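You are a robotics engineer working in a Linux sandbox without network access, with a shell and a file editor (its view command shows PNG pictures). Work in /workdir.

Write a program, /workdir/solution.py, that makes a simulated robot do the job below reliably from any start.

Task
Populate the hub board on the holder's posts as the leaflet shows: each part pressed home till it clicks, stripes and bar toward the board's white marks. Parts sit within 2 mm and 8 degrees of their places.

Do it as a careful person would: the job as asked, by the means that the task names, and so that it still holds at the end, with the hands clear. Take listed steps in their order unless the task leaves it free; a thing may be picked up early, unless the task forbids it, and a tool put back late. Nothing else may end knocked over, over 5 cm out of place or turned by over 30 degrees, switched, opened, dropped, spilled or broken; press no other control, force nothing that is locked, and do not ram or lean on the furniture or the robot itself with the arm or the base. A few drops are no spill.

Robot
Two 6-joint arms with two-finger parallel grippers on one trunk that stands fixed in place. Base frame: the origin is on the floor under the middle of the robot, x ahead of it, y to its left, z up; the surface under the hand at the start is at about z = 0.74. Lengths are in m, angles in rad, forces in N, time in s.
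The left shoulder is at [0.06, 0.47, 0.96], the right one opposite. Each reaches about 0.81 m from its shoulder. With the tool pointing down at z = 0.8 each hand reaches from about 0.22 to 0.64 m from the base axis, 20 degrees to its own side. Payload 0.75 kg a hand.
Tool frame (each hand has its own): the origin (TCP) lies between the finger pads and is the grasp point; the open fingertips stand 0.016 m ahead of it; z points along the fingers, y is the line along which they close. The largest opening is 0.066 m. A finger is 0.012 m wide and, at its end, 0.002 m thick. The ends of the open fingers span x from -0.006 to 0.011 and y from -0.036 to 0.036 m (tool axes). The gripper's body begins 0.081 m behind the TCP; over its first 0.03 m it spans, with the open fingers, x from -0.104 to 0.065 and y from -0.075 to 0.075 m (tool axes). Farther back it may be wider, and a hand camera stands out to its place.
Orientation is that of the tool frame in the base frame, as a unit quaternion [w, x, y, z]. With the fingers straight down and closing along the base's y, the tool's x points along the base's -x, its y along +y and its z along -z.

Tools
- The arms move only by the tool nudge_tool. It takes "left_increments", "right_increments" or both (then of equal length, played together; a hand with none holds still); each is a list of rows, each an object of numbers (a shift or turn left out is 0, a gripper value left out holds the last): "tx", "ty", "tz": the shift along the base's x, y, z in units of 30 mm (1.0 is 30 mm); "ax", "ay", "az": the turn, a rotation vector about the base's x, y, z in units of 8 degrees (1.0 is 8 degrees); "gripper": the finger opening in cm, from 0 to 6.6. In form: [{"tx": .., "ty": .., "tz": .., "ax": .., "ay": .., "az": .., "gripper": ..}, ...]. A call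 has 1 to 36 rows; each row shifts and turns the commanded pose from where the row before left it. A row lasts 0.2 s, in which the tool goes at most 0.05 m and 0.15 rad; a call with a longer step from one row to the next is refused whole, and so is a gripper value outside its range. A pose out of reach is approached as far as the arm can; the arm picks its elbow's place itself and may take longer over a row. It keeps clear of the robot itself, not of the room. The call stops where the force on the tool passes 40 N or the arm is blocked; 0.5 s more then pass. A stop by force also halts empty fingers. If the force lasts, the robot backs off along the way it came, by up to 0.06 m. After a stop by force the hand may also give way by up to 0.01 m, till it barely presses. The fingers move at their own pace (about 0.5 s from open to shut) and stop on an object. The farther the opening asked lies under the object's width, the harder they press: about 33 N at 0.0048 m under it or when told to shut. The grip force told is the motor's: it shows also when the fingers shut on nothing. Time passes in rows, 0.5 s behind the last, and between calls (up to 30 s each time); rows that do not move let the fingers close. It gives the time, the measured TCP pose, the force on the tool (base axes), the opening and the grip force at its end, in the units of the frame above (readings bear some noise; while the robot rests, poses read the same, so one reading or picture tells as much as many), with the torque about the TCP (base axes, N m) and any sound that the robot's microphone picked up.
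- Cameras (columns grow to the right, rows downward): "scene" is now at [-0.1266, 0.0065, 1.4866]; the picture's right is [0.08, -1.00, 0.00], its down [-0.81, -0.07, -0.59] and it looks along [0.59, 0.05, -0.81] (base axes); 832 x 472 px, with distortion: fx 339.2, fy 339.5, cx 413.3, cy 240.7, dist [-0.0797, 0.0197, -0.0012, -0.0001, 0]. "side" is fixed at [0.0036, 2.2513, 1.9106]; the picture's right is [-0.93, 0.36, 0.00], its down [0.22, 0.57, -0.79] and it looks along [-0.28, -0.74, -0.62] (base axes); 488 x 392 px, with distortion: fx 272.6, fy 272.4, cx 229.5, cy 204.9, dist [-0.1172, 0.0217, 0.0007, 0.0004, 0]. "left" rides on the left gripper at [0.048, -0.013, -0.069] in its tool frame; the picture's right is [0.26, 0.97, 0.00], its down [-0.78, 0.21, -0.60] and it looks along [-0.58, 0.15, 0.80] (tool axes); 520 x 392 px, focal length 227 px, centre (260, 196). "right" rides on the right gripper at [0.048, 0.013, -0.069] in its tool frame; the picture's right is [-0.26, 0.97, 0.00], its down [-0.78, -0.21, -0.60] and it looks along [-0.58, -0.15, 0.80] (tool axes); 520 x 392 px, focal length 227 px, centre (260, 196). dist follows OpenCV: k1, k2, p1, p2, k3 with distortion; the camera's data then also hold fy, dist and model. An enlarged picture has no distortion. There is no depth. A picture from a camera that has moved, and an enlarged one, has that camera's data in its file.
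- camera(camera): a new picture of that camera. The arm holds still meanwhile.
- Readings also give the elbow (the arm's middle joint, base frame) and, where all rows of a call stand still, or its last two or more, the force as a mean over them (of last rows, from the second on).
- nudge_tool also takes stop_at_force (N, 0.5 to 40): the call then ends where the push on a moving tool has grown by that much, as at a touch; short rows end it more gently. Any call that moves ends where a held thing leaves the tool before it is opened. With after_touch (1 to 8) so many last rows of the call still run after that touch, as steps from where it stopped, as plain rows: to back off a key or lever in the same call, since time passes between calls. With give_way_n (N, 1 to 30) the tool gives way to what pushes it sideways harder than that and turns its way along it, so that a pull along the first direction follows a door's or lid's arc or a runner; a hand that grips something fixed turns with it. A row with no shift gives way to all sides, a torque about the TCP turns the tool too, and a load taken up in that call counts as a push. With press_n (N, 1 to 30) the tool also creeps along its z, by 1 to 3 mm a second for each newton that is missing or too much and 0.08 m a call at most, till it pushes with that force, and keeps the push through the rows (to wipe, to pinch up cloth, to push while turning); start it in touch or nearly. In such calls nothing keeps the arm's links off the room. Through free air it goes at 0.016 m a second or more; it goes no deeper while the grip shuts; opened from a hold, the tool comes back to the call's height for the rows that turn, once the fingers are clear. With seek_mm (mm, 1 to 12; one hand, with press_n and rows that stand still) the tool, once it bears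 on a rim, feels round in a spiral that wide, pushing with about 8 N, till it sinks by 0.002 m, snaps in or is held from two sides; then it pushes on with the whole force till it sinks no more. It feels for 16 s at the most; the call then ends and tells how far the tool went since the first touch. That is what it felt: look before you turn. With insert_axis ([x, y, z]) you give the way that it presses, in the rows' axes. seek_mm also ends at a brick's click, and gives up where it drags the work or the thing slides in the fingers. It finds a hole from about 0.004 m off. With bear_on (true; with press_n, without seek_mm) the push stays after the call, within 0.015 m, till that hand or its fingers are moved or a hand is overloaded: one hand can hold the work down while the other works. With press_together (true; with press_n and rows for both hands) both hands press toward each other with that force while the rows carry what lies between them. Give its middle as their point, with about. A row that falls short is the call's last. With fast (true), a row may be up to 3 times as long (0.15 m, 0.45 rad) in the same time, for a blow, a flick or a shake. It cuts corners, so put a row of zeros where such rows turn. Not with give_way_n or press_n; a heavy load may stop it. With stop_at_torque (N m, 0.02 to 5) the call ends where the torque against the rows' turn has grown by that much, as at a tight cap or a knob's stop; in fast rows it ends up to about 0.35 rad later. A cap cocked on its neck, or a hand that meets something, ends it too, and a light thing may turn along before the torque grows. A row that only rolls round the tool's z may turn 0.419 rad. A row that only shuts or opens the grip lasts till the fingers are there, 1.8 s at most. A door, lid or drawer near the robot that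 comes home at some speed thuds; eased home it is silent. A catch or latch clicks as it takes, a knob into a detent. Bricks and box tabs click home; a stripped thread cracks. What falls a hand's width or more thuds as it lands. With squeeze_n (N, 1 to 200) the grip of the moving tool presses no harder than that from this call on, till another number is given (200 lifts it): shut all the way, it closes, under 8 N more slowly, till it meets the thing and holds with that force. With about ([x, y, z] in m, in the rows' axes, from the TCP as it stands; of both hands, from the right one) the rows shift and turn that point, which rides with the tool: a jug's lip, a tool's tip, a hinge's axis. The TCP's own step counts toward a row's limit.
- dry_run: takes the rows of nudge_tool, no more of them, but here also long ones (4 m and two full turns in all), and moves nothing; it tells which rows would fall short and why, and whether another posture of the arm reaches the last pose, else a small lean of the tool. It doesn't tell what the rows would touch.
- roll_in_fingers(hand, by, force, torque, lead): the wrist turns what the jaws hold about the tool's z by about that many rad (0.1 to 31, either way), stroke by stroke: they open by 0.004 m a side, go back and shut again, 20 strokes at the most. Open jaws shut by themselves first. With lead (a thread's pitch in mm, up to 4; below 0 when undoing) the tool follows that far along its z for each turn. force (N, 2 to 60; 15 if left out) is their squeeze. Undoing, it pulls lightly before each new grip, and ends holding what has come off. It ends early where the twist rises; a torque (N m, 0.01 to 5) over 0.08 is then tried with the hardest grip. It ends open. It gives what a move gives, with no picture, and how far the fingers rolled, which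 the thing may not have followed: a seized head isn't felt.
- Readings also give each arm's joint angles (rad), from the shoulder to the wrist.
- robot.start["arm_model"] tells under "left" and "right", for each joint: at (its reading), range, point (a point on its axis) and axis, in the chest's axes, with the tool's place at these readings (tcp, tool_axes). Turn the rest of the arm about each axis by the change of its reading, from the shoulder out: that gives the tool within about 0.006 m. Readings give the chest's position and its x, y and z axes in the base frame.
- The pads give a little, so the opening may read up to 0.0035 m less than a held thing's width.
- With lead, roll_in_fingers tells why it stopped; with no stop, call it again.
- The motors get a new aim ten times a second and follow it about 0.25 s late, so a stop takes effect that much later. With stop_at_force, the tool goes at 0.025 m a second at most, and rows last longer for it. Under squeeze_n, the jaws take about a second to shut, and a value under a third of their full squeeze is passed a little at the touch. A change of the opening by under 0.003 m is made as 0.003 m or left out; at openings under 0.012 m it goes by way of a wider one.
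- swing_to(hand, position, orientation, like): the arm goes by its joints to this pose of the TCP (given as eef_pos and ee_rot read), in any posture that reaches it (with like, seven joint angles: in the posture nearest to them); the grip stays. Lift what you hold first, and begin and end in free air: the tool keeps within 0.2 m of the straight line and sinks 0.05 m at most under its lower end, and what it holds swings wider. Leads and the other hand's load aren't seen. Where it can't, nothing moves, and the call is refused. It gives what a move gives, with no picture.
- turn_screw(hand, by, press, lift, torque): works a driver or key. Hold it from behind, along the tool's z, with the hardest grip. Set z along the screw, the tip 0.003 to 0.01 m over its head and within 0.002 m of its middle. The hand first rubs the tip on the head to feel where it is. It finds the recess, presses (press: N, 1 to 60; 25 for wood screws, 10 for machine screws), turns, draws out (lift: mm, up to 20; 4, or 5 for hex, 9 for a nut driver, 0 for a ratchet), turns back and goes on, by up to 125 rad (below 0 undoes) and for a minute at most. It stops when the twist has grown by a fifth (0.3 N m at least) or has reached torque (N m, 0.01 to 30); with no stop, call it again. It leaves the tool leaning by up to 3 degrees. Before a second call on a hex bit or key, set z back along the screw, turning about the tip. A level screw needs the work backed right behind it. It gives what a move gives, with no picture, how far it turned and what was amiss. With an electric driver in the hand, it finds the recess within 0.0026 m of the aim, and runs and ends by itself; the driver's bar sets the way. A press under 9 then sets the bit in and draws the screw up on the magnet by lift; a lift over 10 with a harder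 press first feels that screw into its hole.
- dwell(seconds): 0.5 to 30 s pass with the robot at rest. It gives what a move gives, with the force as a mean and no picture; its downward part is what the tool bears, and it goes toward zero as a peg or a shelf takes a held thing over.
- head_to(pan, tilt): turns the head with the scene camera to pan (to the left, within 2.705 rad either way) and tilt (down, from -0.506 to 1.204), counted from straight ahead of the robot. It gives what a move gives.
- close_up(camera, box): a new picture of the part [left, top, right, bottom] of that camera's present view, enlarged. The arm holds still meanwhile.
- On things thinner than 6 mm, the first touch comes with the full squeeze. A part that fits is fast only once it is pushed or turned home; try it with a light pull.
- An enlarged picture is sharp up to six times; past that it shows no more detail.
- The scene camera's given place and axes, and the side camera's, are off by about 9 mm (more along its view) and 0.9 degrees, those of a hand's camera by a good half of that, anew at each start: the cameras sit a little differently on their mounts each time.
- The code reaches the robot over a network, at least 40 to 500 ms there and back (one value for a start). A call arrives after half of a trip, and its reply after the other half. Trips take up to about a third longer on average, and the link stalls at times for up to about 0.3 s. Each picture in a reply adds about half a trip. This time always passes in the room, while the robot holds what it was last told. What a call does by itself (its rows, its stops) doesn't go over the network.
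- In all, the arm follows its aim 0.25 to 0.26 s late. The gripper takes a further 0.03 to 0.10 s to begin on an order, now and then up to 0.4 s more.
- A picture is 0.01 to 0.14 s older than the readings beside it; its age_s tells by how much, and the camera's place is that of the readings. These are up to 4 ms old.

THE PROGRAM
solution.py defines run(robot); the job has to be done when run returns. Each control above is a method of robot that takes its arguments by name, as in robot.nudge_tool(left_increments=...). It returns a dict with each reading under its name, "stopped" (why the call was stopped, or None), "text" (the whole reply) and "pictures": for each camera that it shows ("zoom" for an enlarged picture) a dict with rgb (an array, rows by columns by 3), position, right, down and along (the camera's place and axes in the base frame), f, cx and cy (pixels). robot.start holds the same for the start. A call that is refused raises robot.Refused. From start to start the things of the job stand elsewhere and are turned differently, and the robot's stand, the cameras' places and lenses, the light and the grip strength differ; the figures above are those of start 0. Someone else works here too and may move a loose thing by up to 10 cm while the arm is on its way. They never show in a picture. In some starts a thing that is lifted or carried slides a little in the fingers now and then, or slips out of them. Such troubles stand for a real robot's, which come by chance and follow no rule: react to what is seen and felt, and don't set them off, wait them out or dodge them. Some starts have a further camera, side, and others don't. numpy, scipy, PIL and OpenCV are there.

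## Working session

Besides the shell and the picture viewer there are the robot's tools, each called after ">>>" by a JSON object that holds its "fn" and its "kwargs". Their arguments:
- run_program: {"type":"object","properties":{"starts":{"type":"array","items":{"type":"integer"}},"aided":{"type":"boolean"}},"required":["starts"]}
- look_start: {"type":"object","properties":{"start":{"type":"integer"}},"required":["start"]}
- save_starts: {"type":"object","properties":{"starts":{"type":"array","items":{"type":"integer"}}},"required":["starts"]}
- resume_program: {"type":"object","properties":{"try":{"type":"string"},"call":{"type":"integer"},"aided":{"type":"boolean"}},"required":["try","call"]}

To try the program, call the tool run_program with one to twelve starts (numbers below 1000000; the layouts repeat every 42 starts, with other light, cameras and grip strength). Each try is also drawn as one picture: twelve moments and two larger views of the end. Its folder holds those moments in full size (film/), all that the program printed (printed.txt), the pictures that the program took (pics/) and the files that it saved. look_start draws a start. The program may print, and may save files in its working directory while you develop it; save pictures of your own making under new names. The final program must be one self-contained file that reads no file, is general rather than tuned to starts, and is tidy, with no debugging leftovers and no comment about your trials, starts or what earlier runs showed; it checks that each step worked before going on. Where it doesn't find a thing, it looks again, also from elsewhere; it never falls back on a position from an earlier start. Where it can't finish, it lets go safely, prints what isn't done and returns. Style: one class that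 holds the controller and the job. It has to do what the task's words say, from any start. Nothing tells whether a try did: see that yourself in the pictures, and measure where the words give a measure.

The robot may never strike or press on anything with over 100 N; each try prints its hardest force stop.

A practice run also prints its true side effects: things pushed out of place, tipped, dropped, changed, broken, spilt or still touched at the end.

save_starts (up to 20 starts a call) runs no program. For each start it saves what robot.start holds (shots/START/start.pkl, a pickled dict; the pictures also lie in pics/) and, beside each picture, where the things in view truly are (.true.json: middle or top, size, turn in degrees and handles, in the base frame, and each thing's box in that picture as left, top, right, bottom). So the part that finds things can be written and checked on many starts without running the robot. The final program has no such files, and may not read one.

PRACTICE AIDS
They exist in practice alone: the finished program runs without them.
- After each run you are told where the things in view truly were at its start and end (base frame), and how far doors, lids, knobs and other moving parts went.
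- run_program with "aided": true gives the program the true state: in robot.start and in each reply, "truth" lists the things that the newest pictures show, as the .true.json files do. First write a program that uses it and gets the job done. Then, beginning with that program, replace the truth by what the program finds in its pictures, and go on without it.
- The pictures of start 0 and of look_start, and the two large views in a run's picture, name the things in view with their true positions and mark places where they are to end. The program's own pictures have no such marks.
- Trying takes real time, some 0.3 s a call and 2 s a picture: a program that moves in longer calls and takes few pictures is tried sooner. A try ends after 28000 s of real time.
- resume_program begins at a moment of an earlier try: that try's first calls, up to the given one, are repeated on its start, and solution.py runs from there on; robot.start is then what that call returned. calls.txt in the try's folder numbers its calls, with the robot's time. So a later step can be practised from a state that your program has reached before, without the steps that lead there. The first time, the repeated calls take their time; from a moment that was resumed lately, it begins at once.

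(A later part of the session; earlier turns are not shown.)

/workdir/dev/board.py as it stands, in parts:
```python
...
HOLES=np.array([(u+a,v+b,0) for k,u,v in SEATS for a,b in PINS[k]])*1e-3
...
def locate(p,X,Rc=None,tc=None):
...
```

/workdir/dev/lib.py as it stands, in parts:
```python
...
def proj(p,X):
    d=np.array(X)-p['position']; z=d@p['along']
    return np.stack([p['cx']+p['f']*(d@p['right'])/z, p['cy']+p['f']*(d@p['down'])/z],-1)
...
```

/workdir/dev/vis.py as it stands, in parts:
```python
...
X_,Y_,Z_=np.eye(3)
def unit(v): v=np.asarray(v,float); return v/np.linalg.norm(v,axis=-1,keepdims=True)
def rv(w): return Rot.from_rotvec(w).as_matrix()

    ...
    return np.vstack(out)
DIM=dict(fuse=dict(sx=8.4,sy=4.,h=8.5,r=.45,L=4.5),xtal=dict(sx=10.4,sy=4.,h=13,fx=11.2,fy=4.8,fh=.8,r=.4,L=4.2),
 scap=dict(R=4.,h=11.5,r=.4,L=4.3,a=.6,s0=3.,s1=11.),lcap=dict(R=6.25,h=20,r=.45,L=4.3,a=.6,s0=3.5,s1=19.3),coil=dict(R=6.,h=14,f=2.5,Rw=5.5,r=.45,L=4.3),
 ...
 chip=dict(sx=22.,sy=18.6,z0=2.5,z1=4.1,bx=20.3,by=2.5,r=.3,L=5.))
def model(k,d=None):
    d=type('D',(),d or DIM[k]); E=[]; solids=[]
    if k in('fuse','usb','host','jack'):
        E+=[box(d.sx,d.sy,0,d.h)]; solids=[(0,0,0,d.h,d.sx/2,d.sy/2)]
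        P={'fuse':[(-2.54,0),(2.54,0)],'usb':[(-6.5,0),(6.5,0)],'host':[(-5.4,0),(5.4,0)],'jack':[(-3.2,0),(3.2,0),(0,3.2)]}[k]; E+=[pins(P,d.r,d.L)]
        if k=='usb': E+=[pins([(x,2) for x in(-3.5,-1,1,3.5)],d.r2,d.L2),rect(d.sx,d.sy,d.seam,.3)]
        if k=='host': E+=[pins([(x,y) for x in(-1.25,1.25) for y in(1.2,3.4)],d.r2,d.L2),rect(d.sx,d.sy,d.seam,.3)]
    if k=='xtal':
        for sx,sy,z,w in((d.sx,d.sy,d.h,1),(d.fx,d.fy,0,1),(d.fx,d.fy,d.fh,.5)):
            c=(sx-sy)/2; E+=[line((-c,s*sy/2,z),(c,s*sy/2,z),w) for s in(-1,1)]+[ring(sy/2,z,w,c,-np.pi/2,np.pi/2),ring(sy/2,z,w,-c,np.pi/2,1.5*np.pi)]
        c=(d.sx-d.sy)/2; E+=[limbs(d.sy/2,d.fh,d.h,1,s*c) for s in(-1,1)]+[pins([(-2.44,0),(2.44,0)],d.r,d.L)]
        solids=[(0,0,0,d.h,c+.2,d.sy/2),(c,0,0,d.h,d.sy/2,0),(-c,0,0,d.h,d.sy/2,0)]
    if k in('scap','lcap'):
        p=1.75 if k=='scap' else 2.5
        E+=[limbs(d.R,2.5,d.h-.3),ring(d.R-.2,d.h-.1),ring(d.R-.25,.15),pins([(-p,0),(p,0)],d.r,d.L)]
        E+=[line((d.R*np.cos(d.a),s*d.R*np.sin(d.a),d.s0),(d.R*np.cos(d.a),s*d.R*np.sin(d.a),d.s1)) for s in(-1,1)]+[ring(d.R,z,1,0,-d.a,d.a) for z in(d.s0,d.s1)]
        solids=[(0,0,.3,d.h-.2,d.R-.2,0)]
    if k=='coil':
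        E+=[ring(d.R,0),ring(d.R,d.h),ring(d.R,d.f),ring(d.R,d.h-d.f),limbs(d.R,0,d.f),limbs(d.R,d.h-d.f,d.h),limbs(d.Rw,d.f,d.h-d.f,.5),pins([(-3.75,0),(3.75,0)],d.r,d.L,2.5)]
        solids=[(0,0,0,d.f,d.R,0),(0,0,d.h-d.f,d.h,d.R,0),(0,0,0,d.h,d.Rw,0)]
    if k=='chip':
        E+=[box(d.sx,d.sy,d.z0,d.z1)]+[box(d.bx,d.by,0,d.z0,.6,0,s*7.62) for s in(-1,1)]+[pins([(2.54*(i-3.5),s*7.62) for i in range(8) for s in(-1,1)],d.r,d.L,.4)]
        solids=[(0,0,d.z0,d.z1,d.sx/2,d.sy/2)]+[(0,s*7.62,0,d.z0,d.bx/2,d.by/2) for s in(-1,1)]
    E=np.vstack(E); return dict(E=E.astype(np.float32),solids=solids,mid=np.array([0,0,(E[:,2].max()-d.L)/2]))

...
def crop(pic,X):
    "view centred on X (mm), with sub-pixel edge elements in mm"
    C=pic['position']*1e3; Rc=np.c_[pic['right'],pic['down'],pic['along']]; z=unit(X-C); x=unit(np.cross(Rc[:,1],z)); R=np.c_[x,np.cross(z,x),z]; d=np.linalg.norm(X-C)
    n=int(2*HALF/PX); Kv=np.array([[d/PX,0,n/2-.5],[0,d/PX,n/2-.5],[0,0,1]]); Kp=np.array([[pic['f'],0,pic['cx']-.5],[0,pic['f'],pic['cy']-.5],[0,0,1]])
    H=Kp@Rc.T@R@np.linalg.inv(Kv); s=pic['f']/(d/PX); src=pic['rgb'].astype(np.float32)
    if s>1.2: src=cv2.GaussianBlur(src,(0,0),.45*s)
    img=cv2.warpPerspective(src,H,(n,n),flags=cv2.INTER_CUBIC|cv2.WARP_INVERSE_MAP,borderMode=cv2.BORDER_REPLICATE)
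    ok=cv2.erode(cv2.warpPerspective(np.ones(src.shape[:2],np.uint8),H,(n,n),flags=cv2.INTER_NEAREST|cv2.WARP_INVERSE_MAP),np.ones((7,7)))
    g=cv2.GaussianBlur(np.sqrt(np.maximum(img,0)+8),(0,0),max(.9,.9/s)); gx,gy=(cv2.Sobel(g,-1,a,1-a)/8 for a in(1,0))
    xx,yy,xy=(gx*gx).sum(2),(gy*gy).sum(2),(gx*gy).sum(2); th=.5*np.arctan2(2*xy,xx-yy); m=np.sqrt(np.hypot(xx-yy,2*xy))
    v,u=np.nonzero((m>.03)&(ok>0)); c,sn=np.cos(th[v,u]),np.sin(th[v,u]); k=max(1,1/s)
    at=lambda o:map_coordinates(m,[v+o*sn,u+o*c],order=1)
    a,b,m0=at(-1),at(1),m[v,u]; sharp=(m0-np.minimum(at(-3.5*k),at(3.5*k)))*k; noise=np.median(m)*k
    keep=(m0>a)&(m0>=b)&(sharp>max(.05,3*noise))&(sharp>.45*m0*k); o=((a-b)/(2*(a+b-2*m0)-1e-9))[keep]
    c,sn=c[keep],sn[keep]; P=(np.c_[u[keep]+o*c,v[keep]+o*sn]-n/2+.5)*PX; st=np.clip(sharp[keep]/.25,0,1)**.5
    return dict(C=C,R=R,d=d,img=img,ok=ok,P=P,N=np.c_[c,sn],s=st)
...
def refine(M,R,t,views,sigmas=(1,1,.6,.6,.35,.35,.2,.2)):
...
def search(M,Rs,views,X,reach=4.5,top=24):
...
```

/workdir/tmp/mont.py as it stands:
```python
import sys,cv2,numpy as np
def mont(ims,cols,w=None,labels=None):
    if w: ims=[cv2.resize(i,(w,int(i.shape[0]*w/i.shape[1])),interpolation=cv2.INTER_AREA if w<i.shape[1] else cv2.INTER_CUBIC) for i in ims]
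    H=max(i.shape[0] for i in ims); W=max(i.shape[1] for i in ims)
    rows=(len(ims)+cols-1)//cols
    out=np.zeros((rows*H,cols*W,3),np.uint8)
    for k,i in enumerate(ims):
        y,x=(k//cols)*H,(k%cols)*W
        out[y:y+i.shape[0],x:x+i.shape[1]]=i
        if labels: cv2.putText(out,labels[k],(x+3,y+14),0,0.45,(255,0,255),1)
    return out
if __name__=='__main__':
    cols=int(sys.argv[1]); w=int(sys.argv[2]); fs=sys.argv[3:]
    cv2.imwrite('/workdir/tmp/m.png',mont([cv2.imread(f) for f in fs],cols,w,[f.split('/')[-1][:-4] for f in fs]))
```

View /workdir/tmp/m.png

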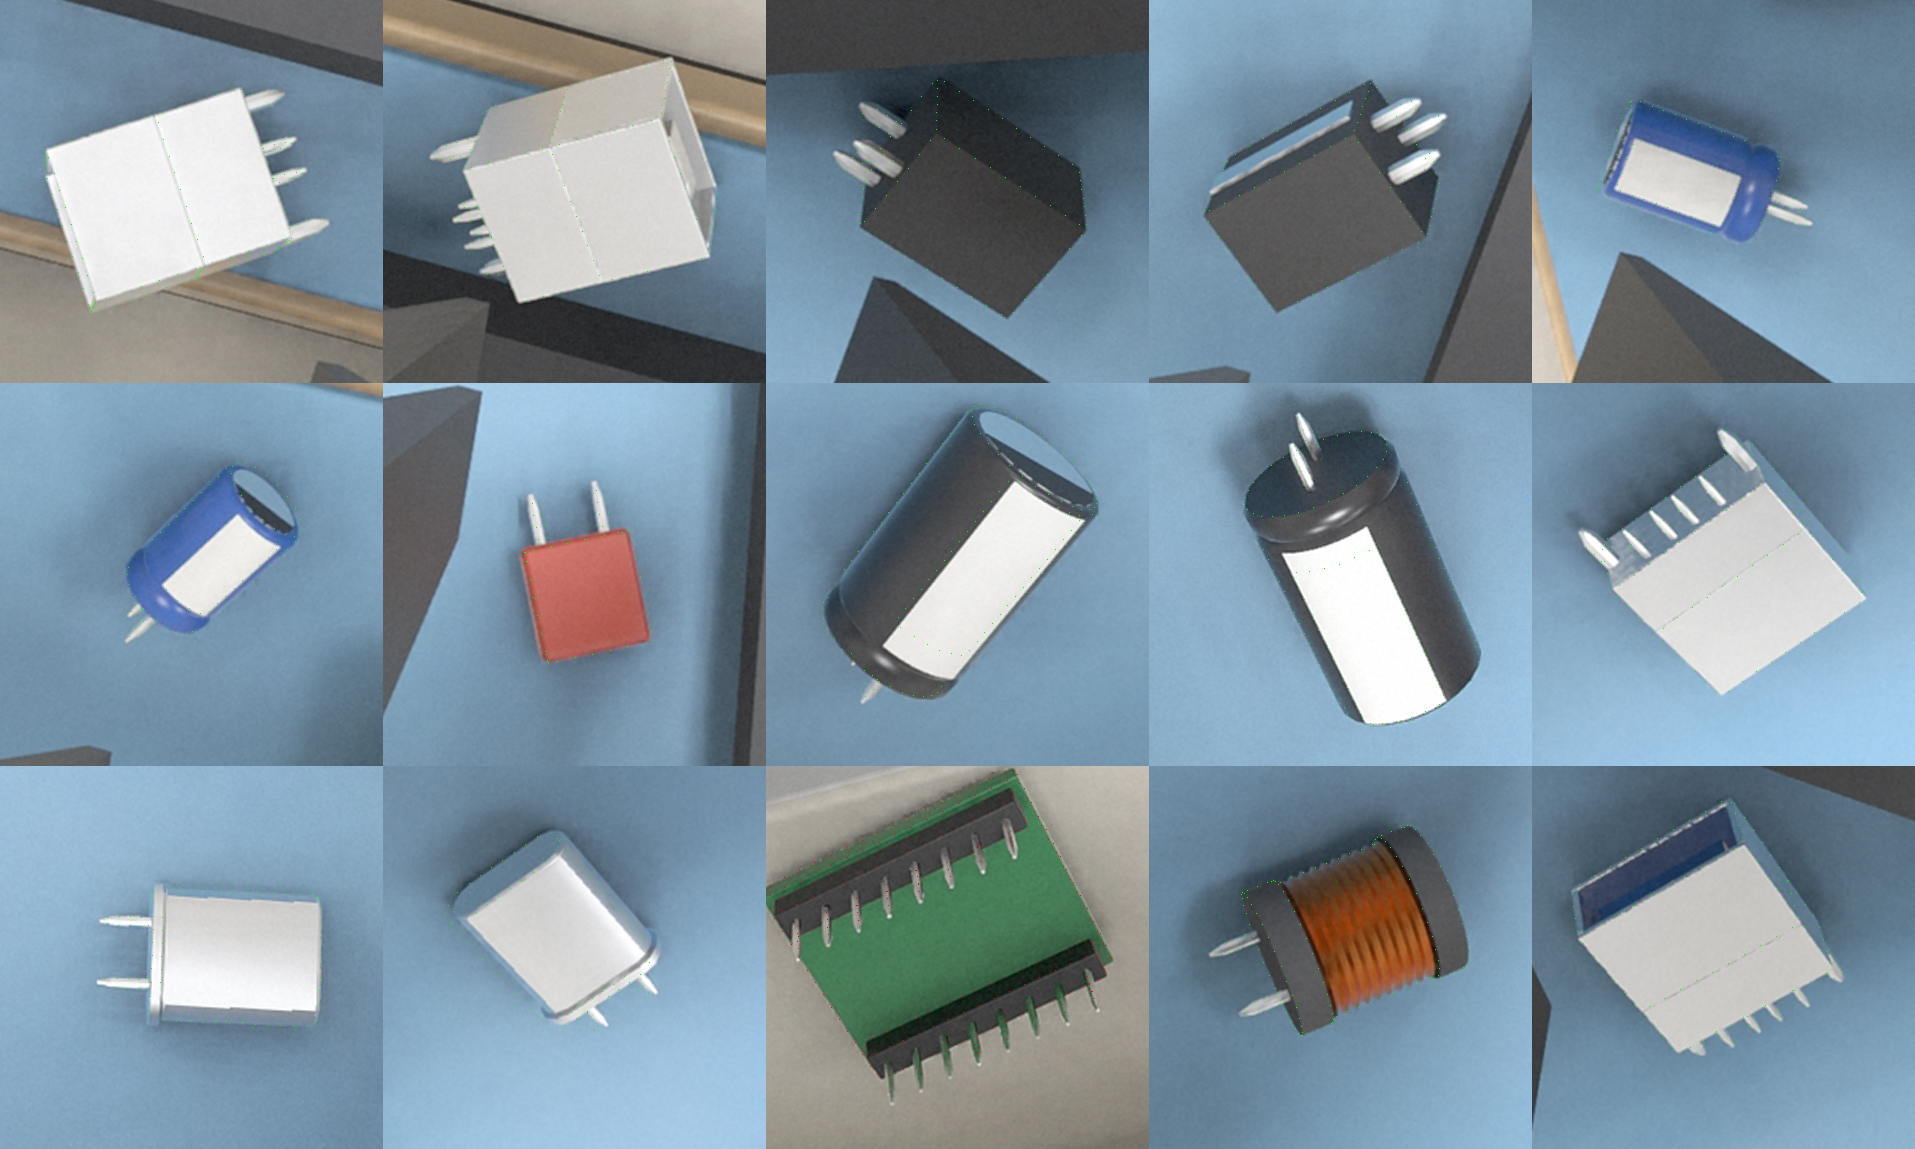

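```bash
cd /workdir; python - <<'E'
import re
s=open('dev/vis.py').read()
a=s.index('DIM=dict'); b=s.index('def model')
s=s[:a]+'''DIM=dict(fuse=dict(sx=8.3,sy=3.95,h=8.6,r=.38,L=4.4),xtal=dict(sx=10.3,sy=4.,h=13,fx=11.0,fy=4.7,fh=.8,r=.37,L=4.3),
 scap=dict(R=3.95,h=12.,r=.35,L=4.3,a=.61,s0=2.85,s1=11.45),lcap=dict(R=6.15,h=20.2,r=.4,L=4.3,a=.6,s0=3.4,s1=19.7),coil=dict(R=6.,h=14,f=2.5,Rw=5.65,r=.42,L=4.3),
 usb=dict(sx=14.25,sy=6.2,h=14.5,seam=5.55,r=.55,L=4.3,r2=.3,L2=3.5),host=dict(sx=12.,sy=10.8,h=15.55,seam=6.95,r=.58,L=4.3,r2=.32,L2=3.5),jack=dict(sx=9.6,sy=10.,h=14.1,r=.57,L=4.3),
 chip=dict(sx=22.,sy=19.,z0=2.35,z1=3.95,bx=20.3,by=2.54,r=.25,L=5.))
'''+s[b:]
s=s.replace("C=pic['position']*1e3;","C=pic['position'];")
open('dev/vis.py','w').write(s)
E
cat > dev/bot.py <<'E'
import numpy as np, cv2, pickle
from scipy.spatial.transform import Rotation as Rot
from scipy.optimize import least_squares
from vis import *
import board as B
np.set_printoptions(precision=2,suppress=True,linewidth=170)
def lg(R): return Rot.from_matrix(R).as_rotvec()
def Rz(a): c,s=np.cos(a),np.sin(a); return np.array([[c,-s,0],[s,c,0],[0,0,1.]])
def Ry(a): c,s=np.cos(a),np.sin(a); return np.array([[c,0,s],[0,1.,0],[-s,0,c]])
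def frame(z,xh): z=unit(z); x=unit(xh-z*(z@xh)); return np.c_[x,np.cross(z,x),z]
SH={'left':np.array([60,470,960.]),'right':np.array([60,-470,960.])}
SG={'left':np.array([-1,1,1,-1,1,-1.]),'right':np.ones(6)}
L1,L2,L3,OFF=305.8,300.0,199.7,0.1961
LO=np.array([-3.054,-1.815,0.035,-3.054,-1.8326,-3.054]); HI=np.array([3.054,1.2217,3.107,3.054,2.199,3.054])
BAND=np.array([2.5,12,3.5,3.5,3.5,3.])*1e-3
KP=np.array([170,240,330,70,170,30.])*1e3
TIP=np.array([3.,0,16])
def fk(h,q):
    q=q*SG[h]; A=Rz(q[0]); F=A@Ry(q[1]+q[2]); R=F@Rz(q[3])@Ry(q[4])@Rz(q[5])
    return SH[h]+L1*(A@Ry(q[1]+OFF))[:,2]+L2*F[:,2]+L3*R[:,2],R
def ik(h,p,R):
    w=p-L3*R[:,2]-SH[h]; d=np.linalg.norm(w)
    if d>L1+L2-1: return None
    q1=np.arctan2(w[1],w[0]); th=np.arctan2(np.hypot(w[0],w[1]),w[2])
    q2=th-np.arccos((L1*L1+d*d-L2*L2)/(2*L1*d))-OFF; q3=th+np.arccos((L2*L2+d*d-L1*L1)/(2*L2*d))-q2
    M=(Rz(q1)@Ry(q2+q3)).T@R
    q=np.array([q1,q2,q3,np.arctan2(M[1,2],M[0,2]),np.arccos(np.clip(M[2,2],-1,1)),np.arctan2(M[2,1],-M[2,0])])*SG[h]
    return q if (q>LO).all() and (q<HI).all() else None
def jac(h,q,pt=np.zeros(3)):
    p,R=fk(h,q); J=np.zeros((6,6))
    for j in range(6):
        p2,R2=fk(h,q+1e-5*np.eye(6)[j]); W=R2@R.T; J[:,j]=np.r_[p2+R2@pt-p-R@pt,W[2,1],W[0,2],W[1,0]]/1e-5
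    return J
def aim(az,tilt,up):
    az,tilt=np.radians([az,tilt]); d=np.array([np.cos(az),np.sin(az),0])
    return frame(-d*np.sin(tilt)-Z_*np.cos(tilt),up*(-d*np.cos(tilt)+Z_*np.sin(tilt)))
SC=np.array([1,1,1,1,1,1,1,1,1,1e3,1e3,1e3,1,1,1,1e3,1e3,1e3])
CAL0={'left':np.array([-11.3,-1.8,-9.5,72.6,-9.6,-4.8,1.8,8,0,0.7,6.5,-9,-4.6,5,11.3,-5.1,3.7,-0.8])*1e-3*SC,
      'right':np.array([-1,0.9,1,6.9,15.2,-28.8,7.5,2.1,-0.3,3.4,-6.8,2.3,-1.2,-0.2,-1,2.8,-1.5,0.6])*1e-3*SC}
class Bot:
    def __init__(s,robot,cal=CAL0):
        s.robot=robot; s.cal=cal; s.log=[]; s.pics=[]; s.slack={h:np.zeros(6) for h in SH}; s.q={}; s.read(robot.start); s.last=robot.start
    def read(s,r):
        s.r=r
        for h in SH:
            q=np.array(r[h+'_joint angles'])[[0,1,3,4,5,6]]; p,R=fk(h,q); w=np.r_[[20.]*3,[1/6e-4]*3]
            e=np.r_[np.array(r[h+'_eef_pos'])*1e3-p,lg(Rot.from_quat(np.roll(r[h+'_ee_rot'],-1)).as_matrix()@R.T)]
            s.q[h]=q+np.linalg.lstsq(np.r_[jac(h,q)*w[:,None],np.eye(6)/3e-4],np.r_[e*w,np.zeros(6)],rcond=None)[0]
    def pose(s,h,q=None,pt=np.zeros(3)):
        x=s.cal[h]; p,R=fk(h,(s.q[h] if q is None else q)+x[:6]); A=rv(x[12:15]); return A@(p+R@pt-SH[h])+SH[h]+x[15:18],A@R
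    def solve(s,h,p,R,pt=np.zeros(3)):
        x=s.cal[h]; A=rv(x[12:15]); q=ik(h,A.T@(p-R@pt-SH[h]-x[15:18])+SH[h],A.T@R); return None if q is None else q-x[:6]
    def mount(s,h):
        x=s.cal[h]; g=1 if h=='left' else -1
        return np.array([47.8,-13*g,-69.2])+x[9:12],rv(x[6:9])@frame([-0.5767,0.1524*g,0.8026],np.array([0.256*g,0.9667,0]))
    def gap(s,h): return s.r[h+'_finger_gap']*1e3
    def force(s,h): return np.array(s.r.get(h+'_mean force',s.r[h+'_force']))
    def send(s,h,steps,dq=0,grip=None,hold=1,**kw):
        rows=[dict(zip(('tx','ty','tz','ax','ay','az'),map(float,np.r_[d[:3]/30,d[3:]/np.radians(8)]))) for d in steps]+[{} for _ in range(hold)]
        if grip is not None: rows[0]['gripper']=float(grip)/10
        q0=s.q[h]; s.notes=[]
        for i in range(0,len(rows),36):
            s.read(s.robot.nudge_tool(**{h+'_increments':rows[i:i+36]},**kw))
            s.notes+=[l for l in s.r['text'].split('\n') if not l.startswith(('t:','left_','right_','chest','head'))]
            if s.r['stopped']: break
        mv=s.q[h]-q0; sl=np.clip(s.slack[h]+dq-mv,-BAND,BAND); s.slack[h]=sl+np.clip((np.abs(mv)-1e-3)/4e-3,0,1)*(np.sign(mv)*BAND-sl)
        s.log.append(dict(h=h,steps=np.array(steps),dq=dq,q0=q0,q=s.q[h],F=s.force(h),T=s.r[h+'_ft_torque'],gap=s.gap(h),t=s.r['t'],notes=s.notes,slack=s.slack[h]))
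        for l in s.notes: print('   TEXT',l[:400])
    def follow(s,h,Q,**kw):
        A=[fk(h,q) for q in [s.q[h]]+list(Q)]
        s.send(h,[np.r_[b[0]-a[0],lg(b[1]@a[1].T)] for a,b in zip(A,A[1:])],Q[-1]-s.q[h],**kw)
    def lead(s,h,q):
        d=q-s.q[h]; return np.clip(d/3e-3,-1,1)*(BAND-np.sign(d)*s.slack[h])
    def swing(s,h,q,step=30,**kw):
        q0=s.q[h]; q=q+s.lead(h,q)
        for n in range(1,200):
            Q=np.linspace(q0,q,n+1); A=[fk(h,a) for a in Q]
            if all(np.linalg.norm(a[0]-b[0])<=step and np.trace(a[1]@b[1].T)>2.98 for a,b in zip(A,A[1:])): break
        s.follow(h,Q[1:],**kw)
    def move(s,h,p,R,pt=TIP,**kw):
        q=s.solve(h,p,R,pt); assert q is not None,'unreachable'; s.swing(h,q,**kw)
    def shift(s,h,d,pt=TIP,step=10,load=np.zeros(3),**kw):
        "command translation that moves pt by d in spite of the joints' play"
        q=s.q[h]; J=jac(h,q,pt); G=np.linalg.inv(J)[:,:3]; sl=s.slack[h]; A=rv(s.cal[h][12:15]); d=A.T@d
        Jt=jac(h,q+s.cal[h][:6],pt)[:3]
        def out(x): e=sl+G@x; return Jt@(e-.85*np.clip(e,-BAND,BAND)-.15*sl)
        x=d.copy()
        for i in range(80): x+=.6*(d-out(x))
        x=x+load; n=max(1,int(np.ceil(np.linalg.norm(x)/step))); s.send(h,[np.r_[x/n,0,0,0]]*n,G@x,**kw)
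    def settle(s,h,p,pt=TIP,tol=(.25,.25,.4),n=14,tag=''):
        E=[]
        for i in range(n+1):
            e=p-s.pose(h,pt=pt)[0]; E.append(e)
            if (np.abs(e)<tol).all() or i==n: break
            s.shift(h,e,pt)
        print('settle',tag,i,' '.join('%.1f,%.1f,%.1f'%tuple(e) for e in E),'F',s.force(h))
    def grip(s,h,mm,**kw): s.send(h,[],grip=mm,hold=3,**kw)
    def shot(s,h,X=None,z=1,name=''):
        p,R=s.pose(h); mp,mR=s.mount(h); tc=p+R@mp; Rc=R@mR
        if z==1: r=s.robot.camera(camera=h); pic=r['pictures'][h]
        else:
            d=(X-tc)@Rc; half=np.array([260,196])/z; c=np.clip(d[:2]/d[2]*227.4+[260,196],half,[520,392]-half)
            r=s.robot.close_up(camera=h,box=np.r_[c-half,c+half].tolist()); pic=r['pictures']['zoom']
        s.last=r; q0=s.q[h]; s.read(r); p,R=s.pose(h); tc=p+R@mp; Rc=R@mR
        pic=dict(pic,position=tc,right=Rc[:,0],down=Rc[:,1],along=Rc[:,2],tool=(p,R),q=s.q[h],h=h,name=name,gap=s.gap(h),truth=r.get('truth'),X=X)
        s.pics.append(pic); return pic
    def truth(s,name,near):
        T=sorted([t for t in (s.last.get('truth') or []) if 'centre' in t],key=lambda t:np.linalg.norm(np.array(t['centre'])*1e3-near))[:1]
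        return [{k:v for k,v in t.items() if k not in('box','size')} for t in T]
    def save(s): pickle.dump((s.log,s.pics),open('log.pkl','wb'))
    def board(s,pics,guess):
        obs=[]
        for p in pics:
            b=B.locate(dict(p,position=p['position']/1e3),B.HOLES@B.Rb.T+guess/1e3)
            if b: obs.append((p,(b[3]*1e3-guess),b[4]))
        def res(x): return np.concatenate([(B.proj(p,X@Rz(x[3]).T+x[:3])-U).ravel() for p,X,U in obs])
        r=least_squares(res,np.r_[guess,0]); print('board',r.x,[len(o[1]) for o in obs],'rms',np.std(r.fun)); return r.x[:3],Rz(r.x[3])@B.Rb
ROTS=Rot.random(6000,random_state=0).as_matrix()
def fit(k,pics,X):
    V=[crop(p,X) for p in pics]; M=model(k); R,t,hit,tot=refine(M,*search(M,ROTS,V,X),V); i=np.argmax(hit-.25*tot)
    print('fit',k,t[i],R[i].T.ravel(),'%.2f'%(hit[i]/tot[i])); return R[i],t[i]
E
cat > solution.py <<'E'
import sys; sys.path.insert(0,'/workdir/dev')
from bot import *
def run(robot):
    c=Bot(robot); h='left'
    try:
        ctr=np.array([471,-5,768.6]); P=[]
        for az,t in((150,25),(110,30)):
            c.move(h,ctr+[0,0,60],aim(az,t,1)); P.append(c.shot(h,ctr,1.6,'board'))
        tb,Rb=c.board(P,ctr)
        X=np.array([441,141,752.]); P=[]
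        for az,t,u in((160,35,1),(105,40,1)):
            c.move(h,X+[0,0,35],aim(az,t,u)); P.append(c.shot(h,X,5,'fuse'))
        Rp,tp=fit('fuse',P,X)
        az=np.degrees(np.arctan2(Rp[1,2],Rp[0,2])); R=aim(az,42,1); pad=np.array([-2.,0,16])
        g=tp+Rp[:,2]*3.0; g[2]=750.5
        c.move(h,g+[0,0,14],R,pad,grip=14); c.move(h,g+[0,0,8],R,pad); c.settle(h,g+[0,0,4],pad,(.4,.4,1)); c.settle(h,g,pad)
        c.shot(h,X,5,'pre'); c.grip(h,0); print('gap',c.gap(h),c.r['left_grip_force']); p,R=c.pose(h); Ri,ti=R.T@Rp,R.T@(tp-p); print('in hand',ti,Ri.ravel())
        c.shot(h,X,5,'gripped'); c.shift(h,np.array([0,0,50.])); p,R=c.pose(h); c.shot(h,p+R@ti,6,'held')
        seat=tb+Rb@[-14,-23,0]; R=max((Rb@Rz(a)@Ri.T for a in(0,np.pi)),key=lambda R:R[0,2])
        c.move(h,seat+[0,0,50],R,ti); c.move(h,seat+[0,0,16],R,ti); print('rot err',np.degrees(lg(R@c.pose(h)[1].T)),c.q[h])
        c.settle(h,seat+[0,0,9],ti,(.4,.4,1)); c.settle(h,seat+[0,0,5.5],ti); print('rot err',np.degrees(lg(R@c.pose(h)[1].T)))
        c.shot(h,seat+[0,0,5],6,'hover')
        c.move('right',seat+[0,-75,35],aim(-90,45,-1)); c.shot('right',seat+[0,0,5],6,'side'); print(tb,Rb.ravel(),ti,Ri.ravel())
        pickle.dump((tb,Rb,ti,Ri,seat,c.slack),open('/workdir/tmp/state.pkl','wb'))
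    finally: c.save()
E
```

```text
(no output)
```

>>> {"fn": "resume_program", "kwargs": {"try": "runs/014_start0", "call": 59, "aided": true}}

```text
start 0: the program crashed; ended at 77 s after 2 calls; force stops 0; side effects: none; picture: runs/018_start0/film.png
truly, at the start (base frame, m): large hub board middle [0.516, 0.145, 0.769], turned -90.0 degrees; upright usb socket middle [0.322, 0.211, 0.753], turned -118.0 degrees; small capacitor middle [0.329, -0.122, 0.754], turned 101.0 degrees; square usb socket middle [0.297, 0.115, 0.755], turned -147.0 degrees; box fuse middle [0.344, 0.031, 0.752], turned -138.0 degrees; small capacitor middle [0.536, -0.104, 0.754], turned -45.0 degrees; large capacitor middle [0.326, -0.052, 0.756], turned 38.0 degrees; upright usb socket middle [0.32, -0.006, 0.753], turned 173.0 degrees; tall crystal middle [0.322, -0.084, 0.752], turned -12.0 degrees; small capacitor middle [0.308, 0.068, 0.754], turned 59.0 degrees; upright usb socket middle [0.477, -0.134, 0.753], turned -34.0 degrees; power jack middle [0.358, 0.077, 0.755], turned 143.0 degrees; chip module middle [0.259, -0.167, 0.746], turned 103.0 degrees; small capacitor middle [0.52, -0.248, 0.744], turned -148.0 degrees; box fuse middle [0.441, 0.141, 0.752], turned -164.0 degrees; choke coil middle [0.549, -0.161, 0.756], turned 37.0 degrees
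truly, at the end (base frame, m): large hub board middle [0.47, -0.005, 0.772], turned -90.0 degrees; upright usb socket middle [0.322, 0.211, 0.753], turned -118.0 degrees; small capacitor middle [0.329, -0.122, 0.754], turned 101.0 degrees; square usb socket middle [0.297, 0.115, 0.755], turned -147.0 degrees; small capacitor middle [0.536, -0.104, 0.754], turned -45.0 degrees; large capacitor middle [0.326, -0.052, 0.756], turned 38.0 degrees; upright usb socket middle [0.32, -0.006, 0.753], turned 173.0 degrees; tall crystal middle [0.322, -0.084, 0.752], turned -12.0 degrees; upright usb socket middle [0.477, -0.134, 0.753], turned -34.0 degrees; box fuse middle [0.444, -0.233, 0.744], turned -1.0 degrees; power jack middle [0.359, 0.077, 0.755], turned 148.0 degrees; chip module middle [0.259, -0.167, 0.746], turned 103.0 degrees; small capacitor middle [0.52, -0.248, 0.744], turned -148.0 degrees; choke coil middle [0.549, -0.161, 0.756], turned 37.0 degrees; upright usb socket middle [0.286, -0.234, 0.747], turned -9.0 degrees; board holder middle [0.471, -0.005, 0.761], turned -90.0 degrees
   TEXT left joints allow a turn about the tool's z of: [0.175, -5.76]
Traceback (most recent call last):
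  File "solution.py", line 8, in run
    c.move(h,ctr+[0,0,60],aim(az,t,1)); P.append(c.shot(h,ctr,1.6,'board'))
                                                 ~~~~~~^^^^^^^^^^^^^^^^^^^
  File "/workdir/dev/bot.py", line 104, in shot
    s.last=r; q0=s.q[h]; s.read(r); p,R=s.pose(h); tc=p+R@mp; Rc=R@mR
                         ~~~~~~^^^
  File "/workdir/dev/bot.py", line 46, in read
    q=np.array(r[h+'_joint angles'])[[0,1,3,4,5,6]]; p,R=fk(h,q); w=np.r_[[20.]*3,[1/6e-4]*3]
               ~^^^^^^^^^^^^^^^^^^^
KeyError: 'left_joint angles'
```

```bash
cd /workdir; cat runs/017_start0/pics/*005*.json | head -c 700; echo; python - <<'E'
import pickle,sys
sys.path.insert(0,'dev')
from bot import *
L,P=pickle.load(open('runs/017_start0/log.pkl','rb'))
print(P[3].keys()); np.set_printoptions(precision=7); print(P[3]['nom'],P[3]['f'],P[3]['cx'])
for st in(0,1):
  d=pickle.load(open(f'shots/{st}/start.pkl','rb')); print(d['pictures']['left']['position'],d['left_eef_pos'],d['left_ee_rot'])
print(d.keys())
print(L[5][-1])
E
```

```text
dict_keys(['position', 'right', 'down', 'along', 'f', 'cx', 'cy', 'age_s', 'rgb', 'nom', 'tool', 'q', 'h', 'name', 'gap', 'truth', 'X'])
[[ 0.9963 -0.0302 -0.0797]
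 [-0.0769 -0.7223 -0.6872]
 [-0.0368  0.6909 -0.7221]] 1137.0 248.5
[0.3582 0.2411 1.0696] [0.4048, 0.2543, 0.9996] [-0.007, 0.001, 1.0, 0.004]
[0.3291 0.1671 1.0604] [0.3761, 0.1799, 0.9906] [-0.006, 0.001, 1.0, 0.006]
dict_keys(['stopped', 'text', 't', 'left_eef_pos', 'left_ee_rot', 'left_force', 'left_ft_torque', 'left_finger_gap', 'left_grip_force', 'left_joint angles', 'left_elbow', 'right_eef_pos', 'right_ee_rot', 'right_force', 'right_ft_torque', 'right_finger_gap', 'right_grip_force', 'right_joint angles', 'right_elbow', 'chest position', 'chest axes', 'head pan, tilt', 'pictures', 'arm_model'])
t: 92.1
left_eef_pos: [0.2935, 0.219, 0.8377]
left_ee_rot: [-0.083, 0.967, 0.045, 0.238]
left_force: [-1.5, 4.4, 0.7]
left_mean force: [-2.38, 5.6, 1.58]
left_ft_torque: [-0.11, 0.06, 0.14]
left_finger_gap: 0.0285
left_grip_force: 0.1
left_joint angles: [1.11, 0.225, 0.0, 2.206, -0.735, 0.813, -1.396]
left_elbow: [0.116, 0.358, 1.2388]
right_eef_pos: [0.3476, -0.3475, 0.9696]
right_ee_rot: [0.181, -0.161, 0.969, 0.039]
right_force: [3.0, 2.1, -1.9]
right_mean force: [3.35, 1.61, -0.69]
right_ft_torque: [-0.04, 0.03, 0.0]
right_finger_gap: 0.0659
right_grip_force: 0.0
right_joint angles: [0.408, -0.328, 0.0, 2.265, -0.014, 0.834, 0.084]
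right_elbow: [0.0229, -0.4861, 1.263]
left joints allow a turn about the tool's z of: [1.571, -4.363]
chest position: [-0.0001, 0.0, 0.96]
chest axes: [[1.0, 0.0, 0.0], [0.0, 1.0, 0.0], [0.0, 0.0, 1.0]]
head pan, tilt: [0.08, 0.942]cat: 'runs/017_start0/pics/*005*.json': No such file or directory
```

```bash
cd /workdir; python - <<'E'
import pickle,sys,glob
sys.path.insert(0,'dev')
from bot import *
np.set_printoptions(precision=5)
for h in SH:
  A=[];Q=[]
  for f in glob.glob('shots/*/start.pkl'):
    d=pickle.load(open(f,'rb')); r=type('R',(),dict(start=d)); c=Bot(r); p,R=fk(h,c.q[h]); pic=d['pictures'][h]
    A.append(np.r_[R.T@(pic['position']*1e3-p),R.T@pic['along'],R.T@pic['right'],pic['f']])
  A=np.array(A); print(h,A.mean(0),A.std(0))
E
python - <<'E'
s=open('/workdir/dev/bot.py').read()
s=s.replace("s.last=r; q0=s.q[h]; s.read(r); p,R=s.pose(h); tc=p+R@mp; Rc=R@mR","""s.last=r; np_,nR=s.mount(h,np.zeros(18)); Rr=np.c_[pic['right'],pic['down'],pic['along']]@nR.T; p,R=fk(h,s.q[h])
        e=np.r_[pic['position']*1e3-Rr@np_-p,lg(Rr@R.T)]; w=np.r_[[20.]*3,[1e4]*3]
        s.q[h]=s.q[h]+np.linalg.lstsq(np.r_[jac(h,s.q[h])*w[:,None],np.eye(6)/1e-3],np.r_[e*w,np.zeros(6)],rcond=None)[0]
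        p,R=s.pose(h); tc=p+R@mp; Rc=R@mR""")
s=s.replace("def mount(s,h):\n        x=s.cal[h];","def mount(s,h,x=None):\n        x=s.cal[h] if x is None else x;")
s=s.replace("('t:','left_','right_','chest','head')","('t:','left_','right_','chest','head','left joints allow','right joints allow')")
open('/workdir/dev/bot.py','w').write(s)
E
```

```text
left [ 47.72864 -12.6709  -69.079    -0.57723   0.15312   0.80211   0.25666   0.96649   0.0002  227.4    ] [0.50198 0.26129 0.57757 0.00062 0.0009  0.00048 0.0009  0.00024 0.00088 0.     ]
right [ 47.76551  12.73607 -69.15763  -0.57716  -0.15326   0.80211  -0.25659   0.96652   0.00002 227.4    ] [0.77237 0.75316 0.18281 0.00081 0.00091 0.00055 0.00093 0.00024 0.00094 0.     ]
```

>>> {"fn": "resume_program", "kwargs": {"try": "runs/014_start0", "call": 59, "aided": true}}

```text
start 0: the program ran to its end; ended at 164 s after 56 calls; force stops 2, the hardest at 49 N; side effects: none; picture: runs/019_start0/film.png
truly, at the start (base frame, m): large hub board middle [0.516, 0.145, 0.769], turned -90.0 degrees; upright usb socket middle [0.322, 0.211, 0.753], turned -118.0 degrees; small capacitor middle [0.329, -0.122, 0.754], turned 101.0 degrees; square usb socket middle [0.297, 0.115, 0.755], turned -147.0 degrees; box fuse middle [0.344, 0.031, 0.752], turned -138.0 degrees; small capacitor middle [0.536, -0.104, 0.754], turned -45.0 degrees; large capacitor middle [0.326, -0.052, 0.756], turned 38.0 degrees; upright usb socket middle [0.32, -0.006, 0.753], turned 173.0 degrees; tall crystal middle [0.322, -0.084, 0.752], turned -12.0 degrees; small capacitor middle [0.308, 0.068, 0.754], turned 59.0 degrees; upright usb socket middle [0.477, -0.134, 0.753], turned -34.0 degrees; power jack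 middle [0.358, 0.077, 0.755], turned 143.0 degrees; chip module middle [0.259, -0.167, 0.746], turned 103.0 degrees; small capacitor middle [0.52, -0.248, 0.744], turned -148.0 degrees; box fuse middle [0.441, 0.141, 0.752], turned -164.0 degrees; choke coil middle [0.549, -0.161, 0.756], turned 37.0 degrees
truly, at the end (base frame, m): large hub board middle [0.468, -0.024, 0.772], turned -89.0 degrees; upright usb socket middle [0.315, 0.189, 0.753], turned -116.0 degrees; small capacitor middle [0.329, -0.143, 0.754], turned 102.0 degrees; square usb socket middle [0.293, 0.092, 0.755], turned -146.0 degrees; box fuse middle [0.341, 0.009, 0.752], turned -137.0 degrees; small capacitor middle [0.537, -0.121, 0.754], turned -43.0 degrees; large capacitor middle [0.327, -0.074, 0.756], turned 39.0 degrees; upright usb socket middle [0.318, -0.029, 0.753], turned 174.0 degrees; tall crystal middle [0.322, -0.106, 0.752], turned -11.0 degrees; small capacitor middle [0.304, 0.045, 0.754], turned 112.0 degrees; upright usb socket middle [0.479, -0.153, 0.753], turned -32.0 degrees; power jack middle [0.355, 0.055, 0.755], turned 150.0 degrees; chip module middle [0.259, -0.167, 0.746], turned 103.0 degrees; small capacitor middle [0.52, -0.248, 0.744], turned -148.0 degrees; box fuse middle [0.435, 0.121, 0.752], turned -163.0 degrees; choke coil middle [0.551, -0.178, 0.756], turned 38.0 degrees
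board [469.9   -4.91 768.3   -0.01] [38, 37] rms 0.2780454440035655
fit fuse [440.97 138.35 753.98] [-0.96 -0.27 -0.03 -0.06  0.12  0.99 -0.27  0.95 -0.13] 0.40
settle  2 1.8,-1.4,-3.0 0.6,-0.0,-0.6 -0.1,0.3,0.7 F [-4.5  2.6  4. ]
settle  14 -0.1,0.3,-3.3 -0.4,0.4,-0.4 -1.4,1.4,-1.3 -0.4,0.5,-0.1 -0.2,0.3,-0.0 0.4,0.1,-0.1 0.5,0.2,-0.1 -0.4,0.4,-0.6 -0.3,-0.0,-0.3 -0.4,-0.2,-0.3 -0.4,-0.2,-0.2 -0.3,-0.2,-0.2 -0.3,-0.3,-0.2 -0.3,-0.2,-0.2 -0.2,-0.2,-0.2 F [ 5.8 -1.9  5.2]
gap 0.0 23.8
in hand [ 1.84 -6.48 14.99] [-0.01  0.58 -0.82  1.    0.03  0.01  0.03 -0.82 -0.58]
   TEXT stops so far: 1, the hardest at 40 N
   TEXT stopped in row 12 (left hand): the force on the tool passed its limit at 40 N (the readings are from after the stop); the commanded pose is now the measured one
   TEXT stops so far: 2, the hardest at 49 N
   TEXT stopped in row 5 (left hand): the force on the tool passed its limit at 49 N (the readings are from after the stop); the commanded pose is now the measured one
rot err [ 16.76 -42.66 -26.85] [ 0.93  0.68  1.57 -0.29  0.85  1.6 ]
   TEXT stops so far: 2, the hardest at 49 N
   TEXT stops so far: 2, the hardest at 49 N
   TEXT stops so far: 2, the hardest at 49 N
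settle  3 63.3,-92.5,16.7 -0.9,-1.5,0.9 -0.8,0.6,0.4 0.0,0.4,0.6 F [-2.7  3.1 -0.5]
   TEXT stops so far: 2, the hardest at 49 N
   TEXT stops so far: 2, the hardest at 49 N
   TEXT stops so far: 2, the hardest at 49 N
   TEXT stops so far: 2, the hardest at 49 N
   TEXT stops so far: 2, the hardest at 49 N
   TEXT stops so far: 2, the hardest at 49 N
   TEXT stops so far: 2, the hardest at 49 N
   TEXT stops so far: 2, the hardest at 49 N
   TEXT stops so far: 2, the hardest at 49 N
   TEXT stops so far: 2, the hardest at 49 N
   TEXT stops so far: 2, the hardest at 49 N
   TEXT stops so far: 2, the hardest at 49 N
   TEXT stops so far: 2, the hardest at 49 N
   TEXT stops so far: 2, the hardest at 49 N
settle  14 0.0,0.4,-2.9 -0.6,1.5,-2.8 0.0,0.9,-0.9 1.2,-0.6,2.3 1.4,-1.1,2.2 -0.6,-0.2,-0.7 -0.9,0.0,-0.8 -0.8,0.1,-0.4 0.3,-0.2,0.7 0.6,-0.6,0.9 0.7,-0.6,0.8 -0.3,0.6,-0.6 -0.2,0.6,-0.6 -0.3,0.6,-0.6 -0.5,0.3,-0.4 F [ 3.6 -4.7  0.6]
rot err [ 17.39 -43.74 -25.8 ]
   TEXT stops so far: 2, the hardest at 49 N
[469.9   -4.91 768.3 ] [-0.01  1.    0.   -1.   -0.01  0.    0.    0.    1.  ] [ 1.84 -6.48 14.99] [-0.01  0.58 -0.82  1.    0.03  0.01  0.03 -0.82 -0.58]
```

```bash
cd /workdir; cat tmp/sp.py; python tmp/sp.py runs/019_start0 4 2>&1 | tail -3
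```

```text
import sys; sys.path.insert(0,'dev'); sys.path.insert(0,'tmp')
from ctl import *
from mont import mont
import glob
d=sorted(glob.glob('runs/*'))[-1] if len(sys.argv)<2 or sys.argv[1]=='-' else sys.argv[1]
L,P=pickle.load(open(d+'/log.pkl','rb'))
a=int(sys.argv[2]) if len(sys.argv)>2 else 0; b=int(sys.argv[3]) if len(sys.argv)>3 else 99
P=P[a:b]
cv2.imwrite('tmp/m.png',mont([p['rgb'][::-1,::-1,::-1].copy() for p in P],4,480,[p['name'] for p in P]))
```

```bash
cd /workdir; python tmp/sp.py runs/019_start0 0; python - <<'E'
import pickle,sys
sys.path.insert(0,'dev')
from bot import *
L,P=pickle.load(open('runs/019_start0/log.pkl','rb'))
c=Bot.__new__(Bot); c.cal=CAL0
for i,l in enumerate(L[:30]):
    print(i,c.pose(l['h'],l['q'],TIP)[0],np.round(l['q'],2),np.round(np.sum(l['steps'],0)[:3],1) if len(l['steps']) else '',l['F'])
E
```

```text
0 [470.65  -8.92 836.42] [ 0.93  0.87  0.96 -0.23  0.98 -2.73] [-36.2  -7.2  40.4] [ 11.3 -14.   -3.4]
1 [471.88  -5.81 830.14] [0.79 0.8  1.17 0.29 0.75 2.49] [  2.4   9.9 -13.3] [ 11.2 -11.6  -3.5]
2 [442.71 140.65 797.83] [ 0.86  0.5   1.92 -1.16  0.36 -1.69] [-37.  133.1 -36. ] [ 5.8 -7.8 -6. ]
3 [441.19 138.61 790.25] [0.52 0.57 1.88 1.19 0.55 1.27] [ -4.   12.8 -27.1] [ 1.5 -0.3  3. ]
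4 [439.35 139.09 765.58] [0.54 0.62 1.92 1.39 0.5  1.07] [ -4.   -2.  -23.7] [ 2.3 -0.2  2.9]
5 [439.34 138.99 760.85] [0.53 0.63 1.91 1.42 0.5  1.03] [ 3.6 -3.1 -1.5] [-6.4  3.3  4.3]
6 [440.56 137.63 758.46] [0.54 0.64 1.91 1.42 0.5  1.03] [ 1.4 -2.  -3.1] [-5.2  3.9  3.4]
7 [441.26 137.28 757.15] [0.54 0.65 1.9  1.42 0.5  1.02] [ 1.4  1.3 -0.7] [-4.5  2.6  4. ]
8 [441.53 137.18 754.25] [0.54 0.65 1.9  1.43 0.5  1.01] [ 0.2  0.2 -3.1] [-6.1  2.5  4.7]
9 [442.53 136.26 755.13] [0.54 0.65 1.9  1.45 0.5  0.99] [-2.2  1.6 -1.8] [ 2.3 -1.   2.6]
10 [441.51 137.16 753.92] [0.54 0.65 1.91 1.46 0.5  0.97] [-1.3  1.3 -0.8] [ 1.8 -1.4  1.7]
11 [441.37 137.4  753.89] [0.53 0.65 1.91 1.46 0.5  0.98] [0.1 0.2 2.2] [ 1.4 -3.1 -0.9]
12 [440.82 137.49 753.94] [0.53 0.65 1.9  1.44 0.5  1.  ] [ 2.3 -1.2  2.7] [-0.6 -0.7  0.6]
13 [440.7  137.48 753.95] [0.53 0.65 1.9  1.44 0.5  1.  ] [ 0.1  0.2 -1.5] [-1.5 -0.5  0.8]
14 [441.54 137.28 754.43] [0.53 0.65 1.9  1.46 0.5  0.97] [-2.2  1.7 -3.5] [ 2.3 -1.7  2.2]
15 [441.4  137.69 754.14] [0.53 0.65 1.91 1.47 0.5  0.96] [-0.6  0.5 -1.1] [0.2 0.  4.8]
16 [441.54 137.82 754.15] [0.53 0.65 1.91 1.47 0.5  0.96] [-0.9 -0.7 -0.4] [ 0.6 -0.8  4.4]
17 [441.54 137.85 754.06] [0.53 0.65 1.91 1.48 0.5  0.96] [-0.7 -0.5 -0.3] [ 2.4 -0.6  3.9]
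18 [441.48 137.86 754.04] [0.53 0.65 1.91 1.49 0.5  0.95] [-0.4 -0.1 -0.2] [ 2.8 -0.4  5.3]
19 [441.43 137.93 754.06] [0.53 0.65 1.91 1.49 0.5  0.95] [-0.6 -0.  -0.3] [ 1.3 -0.8  5.6]
20 [441.44 137.92 754.09] [0.53 0.65 1.91 1.49 0.5  0.95] [-0.3 -0.3 -0.2] [ 2.  -1.2  4.3]
21 [441.41 137.89 754.06] [0.53 0.65 1.91 1.5  0.5  0.94] [-0.3 -0.2 -0.2] [ 5.8 -1.9  5.2]
22 [435.11 135.18 754.  ] [0.54 0.65 1.92 1.5  0.5  0.93]  [-2.62  2.71  9.28]
23 [437.19 139.58 792.74] [0.53 0.55 1.92 1.27 0.52 1.19] [ 3.5  1.9 52.9] [ 6.4 -4.6 -6.8]
24 [376.63 110.05 758.33] [0.83 0.65 1.62 0.04 0.77 1.51] [  10.  -142.7   26.7] [ 5.2 -6.3  2.1]
25 [379.51 106.69 758.99] [ 0.93  0.68  1.57 -0.29  0.85  1.6 ] [  56.9 -112.3   30. ] [ 2.9 -5.2  3.9]
26 [443.77  15.65 774.76] [ 0.93  1.04  0.78 -0.22  1.25  1.49] [ 63.  -92.5  16.1] [-10.1  14.5   1.9]
27 [443.66  13.61 775.2 ] [ 0.94  1.05  0.76 -0.22  1.26  1.49] [-0.9 -1.4  0.9] [-10.7  15.5   2.3]
28 [442.86  13.83 775.09] [ 0.94  1.05  0.76 -0.22  1.26  1.49] [-0.7  0.5  4.4] [-2.7  3.1 -0.5]
29 [443.54  12.73 774.93] [ 0.94  1.05  0.77 -0.22  1.25  1.49] [ 1.6  1.6 -6.8] [ 0.4 -1.4  2.6]
```

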